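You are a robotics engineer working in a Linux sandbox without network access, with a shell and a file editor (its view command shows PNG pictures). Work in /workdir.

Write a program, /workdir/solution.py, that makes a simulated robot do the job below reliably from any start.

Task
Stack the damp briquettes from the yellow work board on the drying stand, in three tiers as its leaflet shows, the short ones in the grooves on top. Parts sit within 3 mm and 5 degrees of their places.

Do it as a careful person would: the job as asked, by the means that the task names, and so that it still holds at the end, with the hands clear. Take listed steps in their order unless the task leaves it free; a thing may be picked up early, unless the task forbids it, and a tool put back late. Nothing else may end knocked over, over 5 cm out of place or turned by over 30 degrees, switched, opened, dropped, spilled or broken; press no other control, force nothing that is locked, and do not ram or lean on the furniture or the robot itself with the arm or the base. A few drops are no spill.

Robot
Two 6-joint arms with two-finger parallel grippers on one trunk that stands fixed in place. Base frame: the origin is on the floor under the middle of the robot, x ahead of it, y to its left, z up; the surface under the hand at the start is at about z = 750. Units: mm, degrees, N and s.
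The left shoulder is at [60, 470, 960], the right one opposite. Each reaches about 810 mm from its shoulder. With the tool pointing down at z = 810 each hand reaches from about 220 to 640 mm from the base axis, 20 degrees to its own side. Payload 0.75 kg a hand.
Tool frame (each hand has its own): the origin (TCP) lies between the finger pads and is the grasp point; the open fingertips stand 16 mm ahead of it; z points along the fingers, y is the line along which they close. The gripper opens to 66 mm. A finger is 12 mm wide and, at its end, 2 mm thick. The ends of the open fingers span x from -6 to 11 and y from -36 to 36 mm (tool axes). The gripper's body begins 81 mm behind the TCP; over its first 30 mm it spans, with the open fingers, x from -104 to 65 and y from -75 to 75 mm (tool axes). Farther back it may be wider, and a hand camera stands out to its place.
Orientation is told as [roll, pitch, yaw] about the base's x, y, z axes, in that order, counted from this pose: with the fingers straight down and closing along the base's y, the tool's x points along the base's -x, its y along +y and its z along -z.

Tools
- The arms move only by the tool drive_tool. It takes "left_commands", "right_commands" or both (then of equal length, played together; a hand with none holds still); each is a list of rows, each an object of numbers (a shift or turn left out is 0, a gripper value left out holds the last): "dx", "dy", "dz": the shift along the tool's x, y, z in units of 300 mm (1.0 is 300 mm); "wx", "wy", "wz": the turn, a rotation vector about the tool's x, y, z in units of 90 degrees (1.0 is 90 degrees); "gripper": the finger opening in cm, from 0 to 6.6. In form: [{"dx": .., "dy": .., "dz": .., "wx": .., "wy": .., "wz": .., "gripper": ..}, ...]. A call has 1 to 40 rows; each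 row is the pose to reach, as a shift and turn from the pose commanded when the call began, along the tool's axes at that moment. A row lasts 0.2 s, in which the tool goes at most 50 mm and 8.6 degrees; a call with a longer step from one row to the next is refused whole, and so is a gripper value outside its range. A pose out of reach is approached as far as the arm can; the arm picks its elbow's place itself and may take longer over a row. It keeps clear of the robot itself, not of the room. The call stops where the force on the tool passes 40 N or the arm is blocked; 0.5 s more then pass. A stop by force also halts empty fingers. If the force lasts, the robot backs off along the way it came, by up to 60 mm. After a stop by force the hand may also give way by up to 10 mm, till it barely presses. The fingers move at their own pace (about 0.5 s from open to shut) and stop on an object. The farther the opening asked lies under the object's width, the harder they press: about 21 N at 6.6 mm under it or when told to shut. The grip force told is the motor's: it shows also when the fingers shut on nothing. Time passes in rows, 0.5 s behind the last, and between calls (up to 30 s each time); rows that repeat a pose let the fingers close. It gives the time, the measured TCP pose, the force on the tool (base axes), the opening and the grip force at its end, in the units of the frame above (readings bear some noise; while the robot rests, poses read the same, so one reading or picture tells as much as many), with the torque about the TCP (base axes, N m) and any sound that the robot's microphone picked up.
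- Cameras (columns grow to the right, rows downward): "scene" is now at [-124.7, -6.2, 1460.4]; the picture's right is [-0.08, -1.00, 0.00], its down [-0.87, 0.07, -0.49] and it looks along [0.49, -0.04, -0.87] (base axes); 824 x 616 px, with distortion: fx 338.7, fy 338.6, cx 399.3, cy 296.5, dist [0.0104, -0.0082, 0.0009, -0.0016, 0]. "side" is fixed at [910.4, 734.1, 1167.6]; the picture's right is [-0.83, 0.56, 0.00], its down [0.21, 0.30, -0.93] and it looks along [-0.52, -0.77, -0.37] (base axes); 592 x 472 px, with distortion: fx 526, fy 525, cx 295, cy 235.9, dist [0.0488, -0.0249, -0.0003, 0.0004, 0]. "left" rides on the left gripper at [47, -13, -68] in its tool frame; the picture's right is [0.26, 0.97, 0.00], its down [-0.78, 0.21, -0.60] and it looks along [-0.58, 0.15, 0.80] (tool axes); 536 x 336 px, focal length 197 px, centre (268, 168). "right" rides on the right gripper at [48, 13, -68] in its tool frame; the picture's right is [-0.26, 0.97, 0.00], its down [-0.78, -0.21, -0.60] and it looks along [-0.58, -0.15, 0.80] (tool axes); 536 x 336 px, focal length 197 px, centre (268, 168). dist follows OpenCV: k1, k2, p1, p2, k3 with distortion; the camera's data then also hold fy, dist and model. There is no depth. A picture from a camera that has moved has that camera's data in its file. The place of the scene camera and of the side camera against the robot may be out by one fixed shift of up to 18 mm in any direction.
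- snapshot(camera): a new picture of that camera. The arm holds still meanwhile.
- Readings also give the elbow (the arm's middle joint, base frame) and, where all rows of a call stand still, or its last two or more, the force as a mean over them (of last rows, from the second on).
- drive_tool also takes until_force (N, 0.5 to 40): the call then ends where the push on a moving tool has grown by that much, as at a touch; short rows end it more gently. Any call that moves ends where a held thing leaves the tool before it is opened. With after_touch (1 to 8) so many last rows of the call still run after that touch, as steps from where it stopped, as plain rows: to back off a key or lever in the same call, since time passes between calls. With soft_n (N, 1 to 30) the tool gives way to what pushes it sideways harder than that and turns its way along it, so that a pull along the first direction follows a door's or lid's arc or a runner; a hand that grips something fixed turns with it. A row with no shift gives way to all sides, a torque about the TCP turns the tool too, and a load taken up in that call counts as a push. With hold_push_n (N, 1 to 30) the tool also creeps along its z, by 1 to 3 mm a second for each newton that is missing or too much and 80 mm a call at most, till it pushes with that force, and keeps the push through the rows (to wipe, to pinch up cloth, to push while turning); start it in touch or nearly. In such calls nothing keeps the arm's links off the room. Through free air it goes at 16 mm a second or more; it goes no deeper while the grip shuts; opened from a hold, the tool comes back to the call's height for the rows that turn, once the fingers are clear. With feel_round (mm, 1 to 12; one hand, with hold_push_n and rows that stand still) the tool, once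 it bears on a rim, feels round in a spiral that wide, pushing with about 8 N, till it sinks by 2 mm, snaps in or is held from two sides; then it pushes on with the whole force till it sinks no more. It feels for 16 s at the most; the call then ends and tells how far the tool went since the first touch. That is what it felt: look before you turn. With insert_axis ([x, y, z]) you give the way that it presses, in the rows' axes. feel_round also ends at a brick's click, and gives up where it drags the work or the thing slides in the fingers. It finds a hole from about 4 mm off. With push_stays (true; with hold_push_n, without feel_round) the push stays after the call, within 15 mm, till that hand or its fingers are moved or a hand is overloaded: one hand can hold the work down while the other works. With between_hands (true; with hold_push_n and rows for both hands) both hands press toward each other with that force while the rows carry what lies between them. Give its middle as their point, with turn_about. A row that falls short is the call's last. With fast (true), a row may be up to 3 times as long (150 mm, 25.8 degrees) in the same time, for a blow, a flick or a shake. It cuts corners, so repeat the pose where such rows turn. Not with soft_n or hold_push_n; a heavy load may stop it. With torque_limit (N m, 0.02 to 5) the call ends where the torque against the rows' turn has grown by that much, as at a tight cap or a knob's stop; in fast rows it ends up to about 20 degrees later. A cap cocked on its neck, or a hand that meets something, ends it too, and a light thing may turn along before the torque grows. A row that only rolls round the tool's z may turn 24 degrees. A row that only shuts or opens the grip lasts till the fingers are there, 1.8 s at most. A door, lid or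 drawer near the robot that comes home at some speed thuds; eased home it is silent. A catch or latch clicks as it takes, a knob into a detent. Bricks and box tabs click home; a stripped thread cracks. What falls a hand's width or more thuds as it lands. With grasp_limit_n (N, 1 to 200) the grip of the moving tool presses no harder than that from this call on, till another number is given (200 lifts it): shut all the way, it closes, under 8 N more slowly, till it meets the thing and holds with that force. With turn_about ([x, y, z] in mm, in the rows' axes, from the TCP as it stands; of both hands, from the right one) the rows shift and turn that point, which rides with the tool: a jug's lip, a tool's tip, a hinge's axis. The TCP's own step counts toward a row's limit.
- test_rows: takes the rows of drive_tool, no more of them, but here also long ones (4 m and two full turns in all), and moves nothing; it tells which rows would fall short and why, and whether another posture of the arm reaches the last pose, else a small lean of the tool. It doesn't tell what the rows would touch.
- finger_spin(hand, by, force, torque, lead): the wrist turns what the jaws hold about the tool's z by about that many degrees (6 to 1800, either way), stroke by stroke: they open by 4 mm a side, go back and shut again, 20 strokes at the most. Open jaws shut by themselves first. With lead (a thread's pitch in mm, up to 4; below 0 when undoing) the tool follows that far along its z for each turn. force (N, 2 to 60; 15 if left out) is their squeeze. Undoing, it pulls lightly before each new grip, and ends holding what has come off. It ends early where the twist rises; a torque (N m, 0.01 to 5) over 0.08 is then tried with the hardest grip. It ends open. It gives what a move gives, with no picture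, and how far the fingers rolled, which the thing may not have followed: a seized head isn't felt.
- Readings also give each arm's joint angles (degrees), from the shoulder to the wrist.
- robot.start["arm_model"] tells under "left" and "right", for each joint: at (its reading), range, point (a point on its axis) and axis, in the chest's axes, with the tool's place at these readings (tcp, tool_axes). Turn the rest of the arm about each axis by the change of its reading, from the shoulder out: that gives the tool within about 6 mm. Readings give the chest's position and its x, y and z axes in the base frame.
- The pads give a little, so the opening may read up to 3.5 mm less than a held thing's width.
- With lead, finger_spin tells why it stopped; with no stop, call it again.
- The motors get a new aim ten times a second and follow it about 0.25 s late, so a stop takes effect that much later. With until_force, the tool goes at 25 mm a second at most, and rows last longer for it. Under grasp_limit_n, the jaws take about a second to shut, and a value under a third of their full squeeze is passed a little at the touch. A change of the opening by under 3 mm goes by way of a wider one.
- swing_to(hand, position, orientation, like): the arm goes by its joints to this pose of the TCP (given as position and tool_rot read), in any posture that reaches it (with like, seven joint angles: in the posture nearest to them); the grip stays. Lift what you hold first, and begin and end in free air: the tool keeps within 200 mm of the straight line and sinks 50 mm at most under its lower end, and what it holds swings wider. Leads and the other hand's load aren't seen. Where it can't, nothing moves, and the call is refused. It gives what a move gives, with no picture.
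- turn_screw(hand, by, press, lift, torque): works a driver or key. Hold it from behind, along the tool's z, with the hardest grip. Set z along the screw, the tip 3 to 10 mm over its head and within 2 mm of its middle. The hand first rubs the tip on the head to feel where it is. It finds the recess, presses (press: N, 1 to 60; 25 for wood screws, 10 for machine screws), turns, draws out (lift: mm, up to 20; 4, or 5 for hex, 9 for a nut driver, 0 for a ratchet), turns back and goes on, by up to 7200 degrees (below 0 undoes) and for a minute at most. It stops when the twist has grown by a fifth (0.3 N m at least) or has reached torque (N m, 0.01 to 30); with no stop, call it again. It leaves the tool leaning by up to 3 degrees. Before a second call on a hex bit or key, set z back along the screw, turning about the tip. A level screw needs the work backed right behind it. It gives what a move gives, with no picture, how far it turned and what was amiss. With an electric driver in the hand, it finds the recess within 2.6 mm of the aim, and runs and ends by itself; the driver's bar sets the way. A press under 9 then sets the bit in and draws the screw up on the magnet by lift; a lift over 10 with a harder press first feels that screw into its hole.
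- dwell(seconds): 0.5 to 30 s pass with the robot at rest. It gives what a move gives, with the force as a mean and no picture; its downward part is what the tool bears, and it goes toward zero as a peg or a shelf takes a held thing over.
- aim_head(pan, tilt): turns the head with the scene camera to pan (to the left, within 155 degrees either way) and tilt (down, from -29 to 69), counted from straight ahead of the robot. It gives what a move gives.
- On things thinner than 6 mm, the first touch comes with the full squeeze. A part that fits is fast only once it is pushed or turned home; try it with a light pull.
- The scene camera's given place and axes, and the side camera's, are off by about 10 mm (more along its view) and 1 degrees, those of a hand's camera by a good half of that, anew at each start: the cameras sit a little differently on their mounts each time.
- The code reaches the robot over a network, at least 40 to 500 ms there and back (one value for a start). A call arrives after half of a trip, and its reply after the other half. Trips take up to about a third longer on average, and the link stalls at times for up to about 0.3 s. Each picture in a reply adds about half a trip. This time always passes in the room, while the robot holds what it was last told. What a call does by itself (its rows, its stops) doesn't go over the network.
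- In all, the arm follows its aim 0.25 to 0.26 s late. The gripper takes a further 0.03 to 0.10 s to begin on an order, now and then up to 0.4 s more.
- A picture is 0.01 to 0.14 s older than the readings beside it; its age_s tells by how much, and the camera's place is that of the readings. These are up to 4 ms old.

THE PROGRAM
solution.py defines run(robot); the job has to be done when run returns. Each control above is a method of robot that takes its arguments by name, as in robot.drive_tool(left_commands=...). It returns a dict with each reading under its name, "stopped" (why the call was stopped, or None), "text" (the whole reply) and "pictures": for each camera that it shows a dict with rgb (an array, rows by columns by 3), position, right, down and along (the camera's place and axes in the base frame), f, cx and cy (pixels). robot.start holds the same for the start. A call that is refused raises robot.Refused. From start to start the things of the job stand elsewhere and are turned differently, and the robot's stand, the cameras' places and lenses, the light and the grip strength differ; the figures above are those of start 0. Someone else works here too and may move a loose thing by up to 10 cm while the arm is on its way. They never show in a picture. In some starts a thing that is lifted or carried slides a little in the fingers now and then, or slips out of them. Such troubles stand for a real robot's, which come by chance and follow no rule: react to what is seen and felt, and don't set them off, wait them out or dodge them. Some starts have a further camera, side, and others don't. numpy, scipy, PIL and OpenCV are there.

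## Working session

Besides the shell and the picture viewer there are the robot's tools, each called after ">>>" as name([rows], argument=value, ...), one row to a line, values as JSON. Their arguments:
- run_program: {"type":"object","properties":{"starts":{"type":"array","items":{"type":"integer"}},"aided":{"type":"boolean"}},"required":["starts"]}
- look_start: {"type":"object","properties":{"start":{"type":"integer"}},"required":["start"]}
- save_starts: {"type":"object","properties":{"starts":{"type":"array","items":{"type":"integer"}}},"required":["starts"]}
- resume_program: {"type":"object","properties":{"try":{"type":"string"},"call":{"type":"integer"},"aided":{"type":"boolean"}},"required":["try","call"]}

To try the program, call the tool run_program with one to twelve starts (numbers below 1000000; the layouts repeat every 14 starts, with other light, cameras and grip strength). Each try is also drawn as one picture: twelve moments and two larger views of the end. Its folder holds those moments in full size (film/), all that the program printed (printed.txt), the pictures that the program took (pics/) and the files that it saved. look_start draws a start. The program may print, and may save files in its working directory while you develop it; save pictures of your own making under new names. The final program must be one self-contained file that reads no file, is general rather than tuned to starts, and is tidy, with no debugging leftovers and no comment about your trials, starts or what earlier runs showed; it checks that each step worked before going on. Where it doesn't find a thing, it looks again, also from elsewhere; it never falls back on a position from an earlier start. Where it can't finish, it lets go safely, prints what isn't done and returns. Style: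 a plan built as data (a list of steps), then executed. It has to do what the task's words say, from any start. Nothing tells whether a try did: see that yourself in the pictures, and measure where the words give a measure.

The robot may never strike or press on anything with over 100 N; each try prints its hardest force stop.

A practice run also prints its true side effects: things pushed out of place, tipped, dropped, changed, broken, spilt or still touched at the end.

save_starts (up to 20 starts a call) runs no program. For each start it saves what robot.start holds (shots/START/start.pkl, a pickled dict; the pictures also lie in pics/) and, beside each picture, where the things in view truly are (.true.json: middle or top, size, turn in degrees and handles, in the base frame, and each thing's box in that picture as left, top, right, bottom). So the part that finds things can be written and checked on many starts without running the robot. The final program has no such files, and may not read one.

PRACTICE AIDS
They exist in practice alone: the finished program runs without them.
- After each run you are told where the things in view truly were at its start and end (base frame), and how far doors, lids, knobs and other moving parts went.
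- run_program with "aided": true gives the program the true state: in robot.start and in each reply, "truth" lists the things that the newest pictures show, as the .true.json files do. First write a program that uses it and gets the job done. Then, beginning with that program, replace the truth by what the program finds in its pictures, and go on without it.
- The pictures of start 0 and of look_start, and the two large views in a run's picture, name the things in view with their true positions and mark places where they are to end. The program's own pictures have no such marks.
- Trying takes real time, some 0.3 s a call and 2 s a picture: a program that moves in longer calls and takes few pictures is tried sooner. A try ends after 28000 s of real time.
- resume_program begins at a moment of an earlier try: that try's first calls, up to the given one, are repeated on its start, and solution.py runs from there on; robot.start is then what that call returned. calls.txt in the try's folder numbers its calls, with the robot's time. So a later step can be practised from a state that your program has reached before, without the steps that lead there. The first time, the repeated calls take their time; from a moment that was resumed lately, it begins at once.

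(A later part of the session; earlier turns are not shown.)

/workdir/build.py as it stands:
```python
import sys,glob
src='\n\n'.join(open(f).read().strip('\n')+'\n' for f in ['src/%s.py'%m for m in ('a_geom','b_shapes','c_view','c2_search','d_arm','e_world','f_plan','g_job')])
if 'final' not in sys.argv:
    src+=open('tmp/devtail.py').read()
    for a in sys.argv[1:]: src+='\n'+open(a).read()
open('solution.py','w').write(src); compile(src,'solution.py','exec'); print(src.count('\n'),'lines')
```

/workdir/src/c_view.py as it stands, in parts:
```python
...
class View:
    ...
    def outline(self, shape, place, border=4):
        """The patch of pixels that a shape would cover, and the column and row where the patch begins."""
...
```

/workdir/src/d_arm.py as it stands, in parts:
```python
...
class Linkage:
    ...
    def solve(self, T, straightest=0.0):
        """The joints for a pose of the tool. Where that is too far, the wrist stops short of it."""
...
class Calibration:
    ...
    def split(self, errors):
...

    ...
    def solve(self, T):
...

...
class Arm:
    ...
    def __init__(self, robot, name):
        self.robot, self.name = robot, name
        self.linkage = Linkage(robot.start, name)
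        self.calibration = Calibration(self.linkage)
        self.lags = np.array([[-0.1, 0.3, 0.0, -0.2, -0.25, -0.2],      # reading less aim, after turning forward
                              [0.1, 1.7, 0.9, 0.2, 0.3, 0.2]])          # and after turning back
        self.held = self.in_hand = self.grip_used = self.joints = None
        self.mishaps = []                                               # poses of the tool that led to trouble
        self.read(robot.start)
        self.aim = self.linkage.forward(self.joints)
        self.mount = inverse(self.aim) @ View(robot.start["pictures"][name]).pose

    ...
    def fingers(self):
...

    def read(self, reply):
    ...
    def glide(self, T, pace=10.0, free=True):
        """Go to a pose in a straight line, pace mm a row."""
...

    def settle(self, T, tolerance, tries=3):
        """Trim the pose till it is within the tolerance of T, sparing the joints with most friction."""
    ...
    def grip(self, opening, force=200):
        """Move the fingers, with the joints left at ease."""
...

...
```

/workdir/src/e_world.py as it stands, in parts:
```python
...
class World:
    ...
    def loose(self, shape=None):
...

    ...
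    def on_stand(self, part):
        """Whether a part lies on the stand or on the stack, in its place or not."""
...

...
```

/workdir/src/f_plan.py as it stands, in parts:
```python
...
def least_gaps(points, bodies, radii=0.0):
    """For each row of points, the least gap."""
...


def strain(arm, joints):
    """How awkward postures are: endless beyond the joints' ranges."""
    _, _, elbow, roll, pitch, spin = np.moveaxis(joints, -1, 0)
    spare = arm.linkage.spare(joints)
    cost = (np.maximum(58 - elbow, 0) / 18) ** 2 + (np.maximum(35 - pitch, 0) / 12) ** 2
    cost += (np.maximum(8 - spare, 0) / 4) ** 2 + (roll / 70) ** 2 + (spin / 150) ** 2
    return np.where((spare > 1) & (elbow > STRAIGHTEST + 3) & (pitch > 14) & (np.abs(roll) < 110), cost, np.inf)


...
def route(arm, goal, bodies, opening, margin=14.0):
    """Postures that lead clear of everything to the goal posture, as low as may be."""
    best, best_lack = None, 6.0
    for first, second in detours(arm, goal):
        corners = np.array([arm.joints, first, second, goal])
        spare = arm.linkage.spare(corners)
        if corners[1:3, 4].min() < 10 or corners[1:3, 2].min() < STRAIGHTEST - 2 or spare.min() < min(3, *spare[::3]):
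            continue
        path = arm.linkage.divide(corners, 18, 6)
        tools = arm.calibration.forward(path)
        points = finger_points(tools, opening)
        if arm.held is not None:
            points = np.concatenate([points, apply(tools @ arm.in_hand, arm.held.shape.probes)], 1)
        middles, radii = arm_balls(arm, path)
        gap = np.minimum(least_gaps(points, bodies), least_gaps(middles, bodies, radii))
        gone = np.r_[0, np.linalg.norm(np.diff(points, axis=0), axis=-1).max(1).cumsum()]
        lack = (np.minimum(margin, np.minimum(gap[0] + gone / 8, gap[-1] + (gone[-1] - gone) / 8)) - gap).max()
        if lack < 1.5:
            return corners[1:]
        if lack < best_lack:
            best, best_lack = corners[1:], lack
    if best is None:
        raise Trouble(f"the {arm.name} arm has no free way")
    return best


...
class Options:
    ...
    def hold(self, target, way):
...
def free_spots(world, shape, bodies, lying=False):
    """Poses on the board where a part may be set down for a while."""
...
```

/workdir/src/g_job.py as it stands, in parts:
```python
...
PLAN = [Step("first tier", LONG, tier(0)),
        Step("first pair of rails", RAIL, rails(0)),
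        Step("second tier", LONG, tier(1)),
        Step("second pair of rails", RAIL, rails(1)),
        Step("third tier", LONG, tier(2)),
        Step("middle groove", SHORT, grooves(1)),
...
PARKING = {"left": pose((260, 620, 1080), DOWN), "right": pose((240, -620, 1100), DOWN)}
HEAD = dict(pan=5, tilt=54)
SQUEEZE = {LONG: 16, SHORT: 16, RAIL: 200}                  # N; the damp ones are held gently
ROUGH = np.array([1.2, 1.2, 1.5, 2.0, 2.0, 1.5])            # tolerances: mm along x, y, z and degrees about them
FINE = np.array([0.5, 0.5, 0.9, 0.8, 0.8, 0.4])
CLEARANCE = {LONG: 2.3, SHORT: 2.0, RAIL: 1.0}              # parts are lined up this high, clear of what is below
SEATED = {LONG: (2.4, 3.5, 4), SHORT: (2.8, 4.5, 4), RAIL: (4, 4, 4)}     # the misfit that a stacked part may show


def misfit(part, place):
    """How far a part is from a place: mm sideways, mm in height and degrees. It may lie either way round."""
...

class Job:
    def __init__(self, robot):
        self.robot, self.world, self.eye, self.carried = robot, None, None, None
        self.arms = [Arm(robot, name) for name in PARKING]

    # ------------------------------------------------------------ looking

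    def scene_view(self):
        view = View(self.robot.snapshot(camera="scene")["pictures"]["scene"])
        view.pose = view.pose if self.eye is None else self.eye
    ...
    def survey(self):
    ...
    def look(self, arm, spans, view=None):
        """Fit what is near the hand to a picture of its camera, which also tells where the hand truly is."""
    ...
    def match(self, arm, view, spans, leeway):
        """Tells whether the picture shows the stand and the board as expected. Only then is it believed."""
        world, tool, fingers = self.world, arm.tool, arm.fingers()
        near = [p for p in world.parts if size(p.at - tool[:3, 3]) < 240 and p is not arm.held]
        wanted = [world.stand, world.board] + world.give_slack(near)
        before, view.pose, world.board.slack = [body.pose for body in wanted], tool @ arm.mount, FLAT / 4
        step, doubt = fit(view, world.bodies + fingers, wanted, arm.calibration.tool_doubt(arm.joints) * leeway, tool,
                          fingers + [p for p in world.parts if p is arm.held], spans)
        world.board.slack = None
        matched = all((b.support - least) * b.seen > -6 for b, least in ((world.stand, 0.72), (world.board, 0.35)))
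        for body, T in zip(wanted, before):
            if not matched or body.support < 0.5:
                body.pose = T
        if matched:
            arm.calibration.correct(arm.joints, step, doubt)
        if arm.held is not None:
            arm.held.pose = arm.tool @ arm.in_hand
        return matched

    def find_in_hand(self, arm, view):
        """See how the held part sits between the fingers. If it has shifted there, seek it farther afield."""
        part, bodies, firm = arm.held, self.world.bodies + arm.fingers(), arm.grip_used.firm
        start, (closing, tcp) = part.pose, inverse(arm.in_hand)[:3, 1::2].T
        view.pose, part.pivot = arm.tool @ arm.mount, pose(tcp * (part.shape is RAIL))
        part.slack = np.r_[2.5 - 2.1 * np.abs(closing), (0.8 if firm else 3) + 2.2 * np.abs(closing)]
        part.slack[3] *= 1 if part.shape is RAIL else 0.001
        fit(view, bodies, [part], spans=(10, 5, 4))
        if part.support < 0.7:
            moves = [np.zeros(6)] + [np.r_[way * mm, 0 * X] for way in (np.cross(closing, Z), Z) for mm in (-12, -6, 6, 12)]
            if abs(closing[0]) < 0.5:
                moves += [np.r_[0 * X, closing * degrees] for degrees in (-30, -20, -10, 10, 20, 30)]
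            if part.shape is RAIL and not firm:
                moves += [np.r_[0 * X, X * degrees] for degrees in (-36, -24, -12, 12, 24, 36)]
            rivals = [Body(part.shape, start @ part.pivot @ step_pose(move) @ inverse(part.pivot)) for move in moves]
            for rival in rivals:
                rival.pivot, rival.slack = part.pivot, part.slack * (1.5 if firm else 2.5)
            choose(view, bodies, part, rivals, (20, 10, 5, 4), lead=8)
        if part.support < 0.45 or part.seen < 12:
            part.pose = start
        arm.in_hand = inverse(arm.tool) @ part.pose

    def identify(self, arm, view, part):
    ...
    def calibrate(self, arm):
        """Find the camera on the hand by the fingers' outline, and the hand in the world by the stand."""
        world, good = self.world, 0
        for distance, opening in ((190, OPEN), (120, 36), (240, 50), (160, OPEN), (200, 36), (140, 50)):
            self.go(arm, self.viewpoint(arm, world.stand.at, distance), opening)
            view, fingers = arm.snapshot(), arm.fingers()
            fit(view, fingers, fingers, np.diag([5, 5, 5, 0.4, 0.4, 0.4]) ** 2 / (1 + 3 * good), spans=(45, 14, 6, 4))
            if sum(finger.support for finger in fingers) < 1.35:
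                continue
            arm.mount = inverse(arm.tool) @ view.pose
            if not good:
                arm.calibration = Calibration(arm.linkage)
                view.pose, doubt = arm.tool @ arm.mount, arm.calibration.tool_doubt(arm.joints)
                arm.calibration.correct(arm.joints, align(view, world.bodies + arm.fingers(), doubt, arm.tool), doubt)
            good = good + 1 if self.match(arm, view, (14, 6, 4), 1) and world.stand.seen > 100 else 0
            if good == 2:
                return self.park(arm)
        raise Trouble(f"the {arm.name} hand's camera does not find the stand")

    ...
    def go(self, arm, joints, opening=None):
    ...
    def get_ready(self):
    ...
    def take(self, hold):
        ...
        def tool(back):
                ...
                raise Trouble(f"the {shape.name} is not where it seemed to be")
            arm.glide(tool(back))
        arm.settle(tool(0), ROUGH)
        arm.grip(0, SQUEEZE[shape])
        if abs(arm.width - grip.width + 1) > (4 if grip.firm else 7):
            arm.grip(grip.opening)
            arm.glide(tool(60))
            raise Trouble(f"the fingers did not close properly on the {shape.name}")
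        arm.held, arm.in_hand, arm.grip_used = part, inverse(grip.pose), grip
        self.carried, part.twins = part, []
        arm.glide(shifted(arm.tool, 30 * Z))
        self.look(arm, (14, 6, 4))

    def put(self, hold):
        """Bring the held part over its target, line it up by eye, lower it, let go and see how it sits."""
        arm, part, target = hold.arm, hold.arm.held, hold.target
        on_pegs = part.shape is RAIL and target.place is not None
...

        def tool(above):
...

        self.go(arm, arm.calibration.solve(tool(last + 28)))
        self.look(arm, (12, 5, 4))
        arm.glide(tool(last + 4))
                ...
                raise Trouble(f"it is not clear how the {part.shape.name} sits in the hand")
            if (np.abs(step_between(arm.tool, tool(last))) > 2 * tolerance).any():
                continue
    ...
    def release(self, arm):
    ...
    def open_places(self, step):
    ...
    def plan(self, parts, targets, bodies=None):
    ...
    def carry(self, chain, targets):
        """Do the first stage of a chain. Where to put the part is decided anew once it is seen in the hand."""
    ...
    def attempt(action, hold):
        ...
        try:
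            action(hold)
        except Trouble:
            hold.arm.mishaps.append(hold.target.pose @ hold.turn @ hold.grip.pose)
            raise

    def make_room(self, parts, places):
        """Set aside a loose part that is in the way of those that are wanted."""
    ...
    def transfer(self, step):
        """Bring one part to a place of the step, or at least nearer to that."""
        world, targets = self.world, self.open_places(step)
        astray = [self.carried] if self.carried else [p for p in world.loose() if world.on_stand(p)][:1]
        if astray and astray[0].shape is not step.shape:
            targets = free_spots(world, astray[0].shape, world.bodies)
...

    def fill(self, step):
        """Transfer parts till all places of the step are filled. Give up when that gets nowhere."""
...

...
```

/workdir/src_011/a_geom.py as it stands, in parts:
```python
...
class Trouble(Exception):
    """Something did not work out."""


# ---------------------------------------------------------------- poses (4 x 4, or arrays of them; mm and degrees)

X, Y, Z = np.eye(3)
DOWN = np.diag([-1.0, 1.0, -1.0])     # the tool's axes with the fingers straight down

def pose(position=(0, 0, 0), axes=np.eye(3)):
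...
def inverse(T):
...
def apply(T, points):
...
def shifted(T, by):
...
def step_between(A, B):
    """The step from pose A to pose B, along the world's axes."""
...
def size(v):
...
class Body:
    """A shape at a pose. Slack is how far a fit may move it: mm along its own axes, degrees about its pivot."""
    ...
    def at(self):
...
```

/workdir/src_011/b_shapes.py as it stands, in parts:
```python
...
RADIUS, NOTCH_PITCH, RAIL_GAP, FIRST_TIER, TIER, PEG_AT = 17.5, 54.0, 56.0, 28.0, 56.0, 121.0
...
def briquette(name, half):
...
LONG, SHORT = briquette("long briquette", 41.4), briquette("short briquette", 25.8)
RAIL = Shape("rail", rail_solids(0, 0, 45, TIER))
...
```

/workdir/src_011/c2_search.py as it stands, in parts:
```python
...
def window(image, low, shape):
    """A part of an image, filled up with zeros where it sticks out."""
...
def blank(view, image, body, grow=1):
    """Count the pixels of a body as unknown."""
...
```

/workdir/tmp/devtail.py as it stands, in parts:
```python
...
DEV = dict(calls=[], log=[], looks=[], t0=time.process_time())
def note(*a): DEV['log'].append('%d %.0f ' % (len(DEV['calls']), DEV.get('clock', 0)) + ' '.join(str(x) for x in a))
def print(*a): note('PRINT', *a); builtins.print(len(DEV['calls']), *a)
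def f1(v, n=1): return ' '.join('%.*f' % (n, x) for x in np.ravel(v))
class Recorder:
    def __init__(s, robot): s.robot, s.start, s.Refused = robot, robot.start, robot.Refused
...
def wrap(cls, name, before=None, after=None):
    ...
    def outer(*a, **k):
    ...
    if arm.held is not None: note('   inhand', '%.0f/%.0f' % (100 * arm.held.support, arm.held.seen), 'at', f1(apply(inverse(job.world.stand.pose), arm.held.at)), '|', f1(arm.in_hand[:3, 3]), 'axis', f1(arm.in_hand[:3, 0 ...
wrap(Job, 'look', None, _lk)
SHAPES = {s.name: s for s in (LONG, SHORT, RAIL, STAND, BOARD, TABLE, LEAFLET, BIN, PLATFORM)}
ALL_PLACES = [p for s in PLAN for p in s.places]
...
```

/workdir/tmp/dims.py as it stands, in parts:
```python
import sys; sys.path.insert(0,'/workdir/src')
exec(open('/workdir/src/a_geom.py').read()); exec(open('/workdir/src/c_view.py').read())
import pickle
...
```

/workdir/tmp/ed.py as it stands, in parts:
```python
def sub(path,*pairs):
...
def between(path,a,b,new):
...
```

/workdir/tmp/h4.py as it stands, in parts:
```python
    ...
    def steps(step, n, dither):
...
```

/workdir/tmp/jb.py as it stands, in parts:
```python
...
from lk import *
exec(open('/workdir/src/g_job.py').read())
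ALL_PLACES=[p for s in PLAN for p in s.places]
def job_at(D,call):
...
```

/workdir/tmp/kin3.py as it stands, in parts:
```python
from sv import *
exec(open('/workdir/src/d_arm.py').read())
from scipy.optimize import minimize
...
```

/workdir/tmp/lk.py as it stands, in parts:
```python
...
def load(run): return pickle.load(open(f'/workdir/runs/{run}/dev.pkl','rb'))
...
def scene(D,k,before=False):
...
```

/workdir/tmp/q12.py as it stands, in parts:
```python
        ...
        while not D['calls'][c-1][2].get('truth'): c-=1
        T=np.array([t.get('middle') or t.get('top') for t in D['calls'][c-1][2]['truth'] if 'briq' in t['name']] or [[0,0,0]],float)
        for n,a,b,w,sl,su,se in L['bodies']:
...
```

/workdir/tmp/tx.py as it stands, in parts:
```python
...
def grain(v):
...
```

```bash
cd /workdir/tmp && sed -i "s/t.get('middle') or t.get('top')/t['centre']/" q12.py && OMP_NUM_THREADS=1 python3 q12.py 011; head -22 tr.py
```

```text
2291
10 0.5 4 mean [0.2 1.4 0.4] sd [0.8 1.4 0.6] max [1.  3.9 1.3]
10 0.7 12 mean [-0.1  0.6  0.6] sd [0.8 0.5 0.4] max [1.8 1.5 1.2]
10 0.85 65 mean [-0.3  0.2  0.3] sd [0.9 0.7 0.6] max [2.3 1.9 1.4]
20 0.5 7 mean [-0.   0.1  0.8] sd [0.4 0.9 0.4] max [0.8 1.4 1.5]
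20 0.7 22 mean [-0.3  0.4  0.8] sd [0.7 0.7 0.6] max [1.8 1.6 1.5]
20 0.85 94 mean [-0.2  0.1  0.3] sd [0.6 1.  0.6] max [1.9 3.  1.5]
35 0.5 12 mean [-0.3  0.1  0.8] sd [0.2 0.6 0.4] max [0.7 0.9 1.1]
35 0.7 34 mean [-0.2  0.4  0.5] sd [0.5 0.7 0.7] max [1.2 1.6 1.5]
35 0.85 97 mean [-0.2  0.3  0.5] sd [0.5 0.7 0.7] max [1.5 2.  1.4]
60 0.5 2 mean [-0.3  0.1 -0.6] sd [0.2 0.1 0. ] max [0.4 0.2 0.6]
60 0.7 5 mean [-0.1  0.1  0.3] sd [0.3 0.4 0.2] max [0.6 0.6 0.6]
60 0.85 17 mean [ 0.2 -0.3  0.1] sd [0.3 0.6 0.6] max [0.6 1.2 1.1]
import sys,glob,pickle,numpy as np
ST={0:(319,109),1:(369,109),2:(319,59),3:(319,159),4:(419,59),5:(319,59),6:(319,59),8:(319,59),13:(319,59),7:(319,109),10:(319,109),9:(319,9),11:(319,159),12:(369,59)}
def truth(D,call,start):
    sx,sy=ST[start%14]; out=[]
    for t in D['calls'][call-1][2]['truth']:
        c=t['centre']; out.append((t['name'][:4],np.array([sy-c[1],c[0]-sx,c[2]-759-(35.4 if 'rail' in t['name'] else 0)]),t['yaw'],t['tilt']))
    return out
if __name__=='__main__':
  for r in sorted(glob.glob('../runs/%s*'%sys.argv[1])):
    D=pickle.load(open(r+'/dev.pkl','rb')); start=int(r.split('start')[1]); prev=None; print('==',r[8:]); errs=[]
    for l in open(r+'/log.txt'):
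        w=l.split()
        if len(w)<3: continue
        if w[2]=='TAKE': prev=None; what=w[4]; arm=w[3]
        if w[2]=='inhand':
            k=w.index('|'); p=np.array(w[k+1:k+4],float); a=np.array(w[k+5:k+8],float); at=np.array(w[5:8],float)
            e=np.zeros(3)*np.nan
            if what!='short':
                t=min(truth(D,int(w[0]),start),key=lambda t:np.linalg.norm(t[1]-at)); e=at-t[1]
                if np.abs(at[:2]).max()<100: errs.append(e)
            jump=prev is not None and (np.linalg.norm(p-prev[0])>1.8 or np.degrees(np.linalg.norm(a-prev[1]))>2.5)
            if jump or (np.abs(e).max()>2.6 and np.abs(at[:2]).max()<100): print('  ',w[0],arm,what,w[3],'at',at,'err',e.round(1),('JUMP %s rot %.0f'%((p-prev[0]).round(1),np.degrees(np.linalg.norm(a-prev[1]))) if jump else ''))
```

```bash
cd /workdir/tmp && python3 - <<'E'
exec(open('ed.py').read())
# grain
s=open('/workdir/src/c2_search.py').read()
s+='''

class Grain:
    """The mottled surface of a held briquette. It stays put in the hand's pictures unless the briquette slides."""

    REACH = 14

    def __init__(self, view, part, fingers):
        patch, low = view.outline(part.shape, part.pose)
        mask = cv2.erode(patch, np.ones((15, 15), np.uint8)).astype(np.float32)
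        mask = window(mask, -low, view.rgb.shape)
        for body in fingers:
            blank(view, mask, body, grow=6)
        self.low, self.mask = low, window(mask, low, patch.shape)
        self.pattern = window(self.of(view), low, patch.shape)

    @staticmethod
    def of(view):
        light = np.log(view.rgb.sum(-1) + 30)
        return (cv2.GaussianBlur(light, (0, 0), 1) - cv2.GaussianBlur(light, (0, 0), 3)).clip(-0.04, 0.04)

    def has_moved(self, view):
        area = window(self.of(view), self.low - self.REACH, np.add(self.mask.shape, 2 * self.REACH))
        match = np.nan_to_num(cv2.matchTemplate(area, self.pattern, cv2.TM_CCORR_NORMED, mask=self.mask))
        return size(np.subtract(cv2.minMaxLoc(match)[3], self.REACH)) > 2.5
'''
open('/workdir/src/c2_search.py','w').write(s)
sub('src/d_arm.py','''        self.held = self.in_hand = self.grip_used = self.joints = None
''','''        self.held = self.in_hand = self.grip_used = self.grain = self.joints = None
''')
sub('src/f_plan.py','''def strain(arm, joints):''','''def room_below(part, bodies):
    """How far a part could sink before it meets something."""
    drops, others = np.arange(400), [b for b in bodies if b is not part]
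    return drops[np.argmax(least_gaps(apply(shifted(part.pose, -np.outer(drops, Z)), part.shape.probes), others) < 0)]


def strain(arm, joints):''')
sub('src/g_job.py',
'CLEARANCE = {LONG: 2.3, SHORT: 2.0, RAIL: 1.0} ','CLEARANCE = {LONG: 2.3, SHORT: 3.3, RAIL: 1.0} ',
'''# the misfit that a stacked part may show
''','''# the misfit that a stacked part may show
DISTURBED = (3.6, 4.5, 5)                                                 # and the misfit at which it is laid anew later
''',
'''        if arm.held is not None:
            self.find_in_hand(arm, view)
''','''        if arm.held is not None and (arm.grain is None or arm.grain.has_moved(view)):
            self.find_in_hand(arm, view)
''',
'''Tells whether the picture shows the stand and the board as expected. Only then is it believed.''','''Tells whether the picture shows, on the whole, what is expected. Only then is it believed.''',
'''        matched = all((b.support - least) * b.seen > -6 for b, least in ((world.stand, 0.72), (world.board, 0.35)))
''','''        matched = sum((body.support - 0.6) * body.seen for body in wanted if body not in world.loose()) > -6
''',
'''        if part.support < 0.45 or part.seen < 12:
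            part.pose = start
        arm.in_hand = inverse(arm.tool) @ part.pose
''','''        least_support, least_seen = (0.6, 35) if part.shape is SHORT else (0.45, 12)
        clear = part.support > least_support and part.seen > least_seen
        if not clear:
            part.pose = start
        arm.in_hand = inverse(arm.tool) @ part.pose
        arm.grain = Grain(view, part, arm.fingers()) if clear and part.shape is SHORT else None

    @staticmethod
    def in_doubt(arm):
        """Whether it is unclear how the part sits in the hand. Over the stack, a short one hardly has an outline."""
        part = arm.held
        return arm.grain is None if part.shape is SHORT else (part.support - 0.45) * part.seen < -3
''',
'''            good = good + 1 if self.match(arm, view, (14, 6, 4), 1) and world.stand.seen > 100 else 0
''','''            matched = self.match(arm, view, (14, 6, 4), 1)
            good = good + 1 if matched and world.stand.seen > 100 and world.stand.support > 0.7 else 0
''',
'''arm.held, arm.in_hand, arm.grip_used = part, inverse(grip.pose), grip''','''arm.held, arm.in_hand, arm.grip_used, arm.grain = part, inverse(grip.pose), grip, None''')
between('src/g_job.py','''        self.go(arm, arm.calibration.solve(tool(last + 28)))''','''            if (np.abs(step_between(arm.tool, tool(last)))''','''        def look(spans):
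            self.look(arm, spans)
            if target.place is not None and self.in_doubt(arm):
                arm.grip_used = arm.grip_used._replace(firm=None)
                raise Slid(f"it is not clear how the {part.shape.name} sits in the hand")

        self.go(arm, arm.calibration.solve(tool(last + 28)))
        look((12, 5, 4))
        arm.glide(tool(last + 4))
        for _ in range(6):
            arm.settle(tool(last), tolerance)
            look((6, 4))
''')
sub('src/a_geom.py','''    """Something did not work out."""

''','''    """Something did not work out."""


class Slid(Trouble):
    """A held part may have slid in the fingers, and has to be set down and gripped anew."""

''')
sub('src/g_job.py','''            action(hold)
        except Trouble:
            hold.arm.mishaps.append(hold.target.pose @ hold.turn @ hold.grip.pose)
            raise
''','''            action(hold)
        except Trouble as trouble:
            if not isinstance(trouble, Slid):
                hold.arm.mishaps.append(hold.target.pose @ hold.turn @ hold.grip.pose)
            raise
''',
'''        astray = [self.carried] if self.carried else [p for p in world.loose() if world.on_stand(p)][:1]
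''','''        astray = [self.carried] if self.carried else sorted(filter(world.on_stand, world.loose()), key=level_of)[-1:]
''',
'''class Job:
''','''def level_of(part):
    """The height of a briquette's middle or of a rail's beam."""
    return part.at[2] + TIER * (part.shape is RAIL)


class Job:
''')
between('src/g_job.py','    def fill(self, step):',None,'''    def inspect(self):
        """An uncovered briquette that was seen out of its place loses that, and so do the short ones on it."""
        stacked = [p for p in self.world.parts if p.place is not None]
        top = max((level_of(p) for p in stacked if p.shape is not SHORT), default=0)
        for part in [p for p in stacked if p.shape is not RAIL and level_of(p) > top - 10 and p.seen > 25]:
            if part.place is not None and (misfit(part, self.world.stand.pose @ part.place) > DISTURBED).any():
                print(f"a {part.shape.name} has been pushed out of its place")
                for other in stacked:
                    if other is part or (size(other.at - part.at) < 45 and other.at[2] > part.at[2] + 10):
                        other.place = None

    def note_loss(self):
        """If the carried part has left the hand, it is expected straight below on the stand, or sought anew."""
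        part, world = self.carried, self.world
        if part is not None and all(arm.held is None for arm in self.arms):
            part.pose, self.carried = shifted(part.pose, -room_below(part, world.bodies) * Z), None
            if not world.on_stand(part):
                world.parts.remove(part)

    def to_do(self):
        return [step for step in PLAN if self.world is None or self.open_places(step)]

    def stack(self):
        """Work on the first step with an open place, till there is none. Give up when that gets nowhere."""
        most, idle = 0, 0
        while steps := self.to_do():
            try:
                if self.carried is None or idle % 3 == 2:
                    self.survey()
                self.transfer(steps[0])
            except (Trouble, self.robot.Refused) as trouble:
                print(f"{steps[0].name}: {trouble}")
                self.note_loss()
            self.inspect()
            stacked = len(self.world.parts) - len(self.world.loose())
            most, idle = max(most, stacked), 0 if stacked > most else idle + 1
            if idle > PATIENCE:
                raise Trouble(f"the {steps[0].name} makes no headway")

    def set_down(self, arm):
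        """Put the held part on a free spot of the board, or else on whatever is straight below it."""
        for _ in range(3):
            with contextlib.suppress(Trouble):
                if arm.held is not None:
                    spots = free_spots(self.world, arm.held.shape, self.world.bodies)
                    self.carry(self.plan([arm.held], spots), spots)
        if arm.held is not None:
            arm.glide(shifted(arm.tool, (3 - room_below(arm.held, self.world.bodies)) * Z), free=False)
            self.release(arm)

    def finish(self):
        """Set down what is still held, and take the hands away."""
        for arm in self.arms if self.world else ():
            for action in (self.set_down, self.park):
                try:
                    action(arm)
                except (Trouble, self.robot.Refused) as trouble:
                    print(trouble)


def run(robot):
    job = Job(robot)
    try:
        job.get_ready()
        job.stack()
    except Exception as trouble:
        print(f"Stopped: {trouble}.")
    job.finish()
    left = ", ".join(step.name for step in job.to_do())
    print(f"Not done: {left}." if left else "All briquettes are stacked.")
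''')
sub('src/g_job.py','''HEAD = dict(pan=5, tilt=54)
''','''HEAD = dict(pan=5, tilt=54)
PATIENCE = 11                                               # transfers in a row that may go without a part more stacked
''')
s=open('devtail.py').read()
s=s.replace("def print(*a): note('PRINT', *a); builtins.print(len(DEV['calls']), *a)","""def print(*a):
    note('PRINT', *a); builtins.print(len(DEV['calls']), str(a[0])[:150])
    if str(a[0]).startswith('Stopped'): note(traceback.format_exc()[-1200:])""")
s=s.replace("wrap(Job, 'look', None, _lk)","wrap(Job, 'look', None, _lk)\nwrap(Grain, 'has_moved', None, lambda c, r, *a: note('   grain moved') if r else None)")
open('devtail.py','w').write(s)
E
cd .. && python3 build.py && sed -n '/    def put/,/    def release/p' src/g_job.py
```

```text
1835 lines
    def put(self, hold):
        """Bring the held part over its target, line it up by eye, lower it, let go and see how it sits."""
        arm, part, target = hold.arm, hold.arm.held, hold.target
        on_pegs = part.shape is RAIL and target.place is not None
        last, tolerance = 19.0 if on_pegs else CLEARANCE[part.shape], ROUGH if target.place is None else FINE

        def tool(above):
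            return shifted(target.pose, above * Z) @ hold.turn @ inverse(arm.in_hand)

        def look(spans):
            self.look(arm, spans)
            if target.place is not None and self.in_doubt(arm):
                arm.grip_used = arm.grip_used._replace(firm=None)
                raise Slid(f"it is not clear how the {part.shape.name} sits in the hand")

        self.go(arm, arm.calibration.solve(tool(last + 28)))
        look((12, 5, 4))
        arm.glide(tool(last + 4))
        for _ in range(6):
            arm.settle(tool(last), tolerance)
            look((6, 4))
            if (np.abs(step_between(arm.tool, tool(last))) > 2 * tolerance).any():
                continue
            if not on_pegs:
                break
            arm.glide(tool(-3), pace=6, free=False)
            self.look(arm, (10, 5, 4))
            if (misfit(part, target.pose) < (2.5, 2.5, 2)).all():
                break
            arm.glide(tool(last + 4), free=False)
        else:
            raise Trouble(f"the {part.shape.name} could not be brought home")
        self.release(arm)
        self.look(arm, (10, 5, 4))
        if target.place is not None:
            if part.support < 0.5 or (misfit(part, target.pose) > SEATED[part.shape]).any():
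                raise Trouble(f"the {part.shape.name} does not sit in its place")
            part.place = target.place
            part.pose = target.pose if on_pegs else part.pose

    def release(self, arm):
```

```bash
cd /workdir && python3 - <<'E'
import glob,collections
R=collections.defaultdict(list)
for f in sorted(glob.glob('runs/0[01][91]_*/log.txt')):
    n=0
    for l in open(f):
        w=l.split()
        if len(w)<4: continue
        if w[2]=='TAKE': kind=w[4]; n=0
        if w[2]=='PUT': place='place' in w; n=1
        if w[2]=='inhand':
            R[kind,'lift' if n==0 else ('first' if n==1 else 'later')+('P' if place else 'S')].append((int(w[3].split('/')[0]),w[3])); n=n+1 if n else 0
for k in sorted(R): print(k,len(R[k]),' '.join(x for _,x in sorted(R[k])[:14]))
print(sorted(int(x.split('/')[1]) for _,x in R['short','lift']))
E
```

```text
Traceback (most recent call last):
  File "<stdin>", line 11, in <module>
ValueError: invalid literal for int() with base 10: '3.3'
```

```bash
cd /workdir && cat > tmp/q13.py <<'E'
import glob,collections,sys
R=collections.defaultdict(list)
for f in sorted(glob.glob('/workdir/runs/%s_*/log.txt'%sys.argv[1])):
    n=0
    for l in open(f):
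        w=l.split()
        if len(w)<4: continue
        if w[2]=='TAKE': kind=w[4]; n=0
        if w[2]=='PUT': place='place' in w; n=1
        if w[2]=='inhand':
            R[kind,'lift' if n==0 else ('first' if n==1 else 'later')+('P' if place else 'S')].append((int(w[3].split('/')[0]),w[3])); n=n+1 if n else 0
for k in sorted(R): print(k,len(R[k]),' '.join(x for _,x in sorted(R[k])[:14]))
print(sorted(int(x.split('/')[1]) for _,x in R['short','lift']))
E
python3 tmp/q13.py 011
```

```text
('long', 'firstP') 119 60/32 69/48 69/65 70/38 70/54 70/80 72/53 72/80 73/39 73/61 73/66 73/71 74/21 74/57
('long', 'firstS') 12 56/80 60/83 66/85 77/65 80/66 81/64 82/84 84/58 88/80 90/72 93/72 95/21
('long', 'laterP') 150 62/68 65/62 66/60 67/66 71/35 72/76 73/62 74/35 74/46 75/40 76/29 76/62 76/74 76/75
('long', 'laterS') 12 61/79 63/83 70/83 77/73 81/69 81/84 82/66 84/58 88/24 88/80 93/72 95/73
('long', 'lift') 125 54/80 59/81 64/50 66/62 72/64 73/77 75/71 75/74 75/80 76/71 76/74 76/79 77/61 77/65
('rail', 'firstP') 45 53/91 67/61 69/52 69/68 75/71 75/76 79/86 82/88 83/93 84/116 84/78 84/85 85/70 85/78
('rail', 'firstS') 6 76/67 89/122 90/166 90/175 94/127 94/82
('rail', 'laterP') 128 43/68 45/56 50/64 53/45 70/105 71/104 71/95 72/54 74/105 75/107 75/123 75/92 76/106 76/116
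('rail', 'laterS') 6 63/74 86/124 92/127 94/169 94/174 100/81
('rail', 'lift') 46 73/98 75/110 76/110 80/86 81/93 81/97 83/101 85/103 85/124 85/77 86/108 86/73 87/102 87/140
('short', 'firstP') 18 35/20 39/18 43/18 44/19 44/23 52/20 57/20 67/16 67/17 71/31 73/28 75/38 76/37 80/21
('short', 'firstS') 3 81/52 86/51 93/55
('short', 'laterP') 44 42/21 48/21 49/20 57/21 58/15 60/20 62/22 63/21 64/20 65/22 65/26 70/33 71/25 71/26
('short', 'laterS') 3 80/51 96/47 96/55
('short', 'lift') 20 67/55 71/58 73/55 75/40 77/36 79/58 84/56 84/56 84/57 85/54 86/57 88/60 89/54 89/54
[36, 40, 50, 54, 54, 54, 55, 55, 55, 55, 56, 56, 56, 56, 57, 57, 58, 58, 58, 60]
```

```bash
cd /workdir/tmp && sed -i 's/(0.6, 35) if part.shape is SHORT/(0.55, 42) if part.shape is SHORT/' ../src/g_job.py && cat > tx2.py <<'E'
from jb import *
import glob,re
for d in sorted(glob.glob('../runs/%s_*'%sys.argv[1])):
    run=d.split('/')[-1]; D=load(run); out=''
    for line in D['log']:
        w=line.split()
        if 'TAKE' in line: g=None; kind=w[4]; out+=' |' if kind=='short' else ''
        if 'inhand' in line and kind=='short':
            ks=[k for k,L in enumerate(D['looks']) if L['call']==int(w[0]) and L['doubt'] is None]
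            v,B,W,L=scene(D,ks[0])
            if g is None: g=Grain(v,W[0],[b for b in B if b.shape.name=='finger'])
            else: out+=' %d'%g.has_moved(v)
    print(run,out)
job=job_at(D,None); job.inspect(); print(job.to_do()[0].name, room_below(Body(LONG,pose((450,0,900))),job.world.bodies))
E
OMP_NUM_THREADS=1 python3 tx2.py 011 && cd .. && python3 build.py
```

```text
011_start28  | 1 1 1 1 1 1 | 0 0 0 | 0 0 | 0 0
011_start29  | 0 0 0 | 0 0 0 0 | 0 0 | 0 0 0
011_start31 
011_start32 
011_start33  | 0 0 | 0 0 0 | 1 1 | 0 0
011_start35 
011_start36  | 0 0 1
011_start37  | 0 0 | 0 0 0 | | 0 0
011_start38 
011_start41  | 0 1 1 1 1 1 | 0 0 0 0 0 0 0 0 0 | 0 0 0 0 0 | 0 0 0 0Traceback (most recent call last):
  File "/workdir/tmp/tx2.py", line 14, in <module>
    job=job_at(D,None); job.inspect(); print(job.to_do()[0].name, room_below(Body(LONG,pose((450,0,900))),job.world.bodies))
                                             ~~~~~~~~~~~^^^
IndexError: list index out of range
```

```bash
cd /workdir && python3 build.py && rm -rf src_014 && cp -r src src_014
```

```text
1835 lines
```

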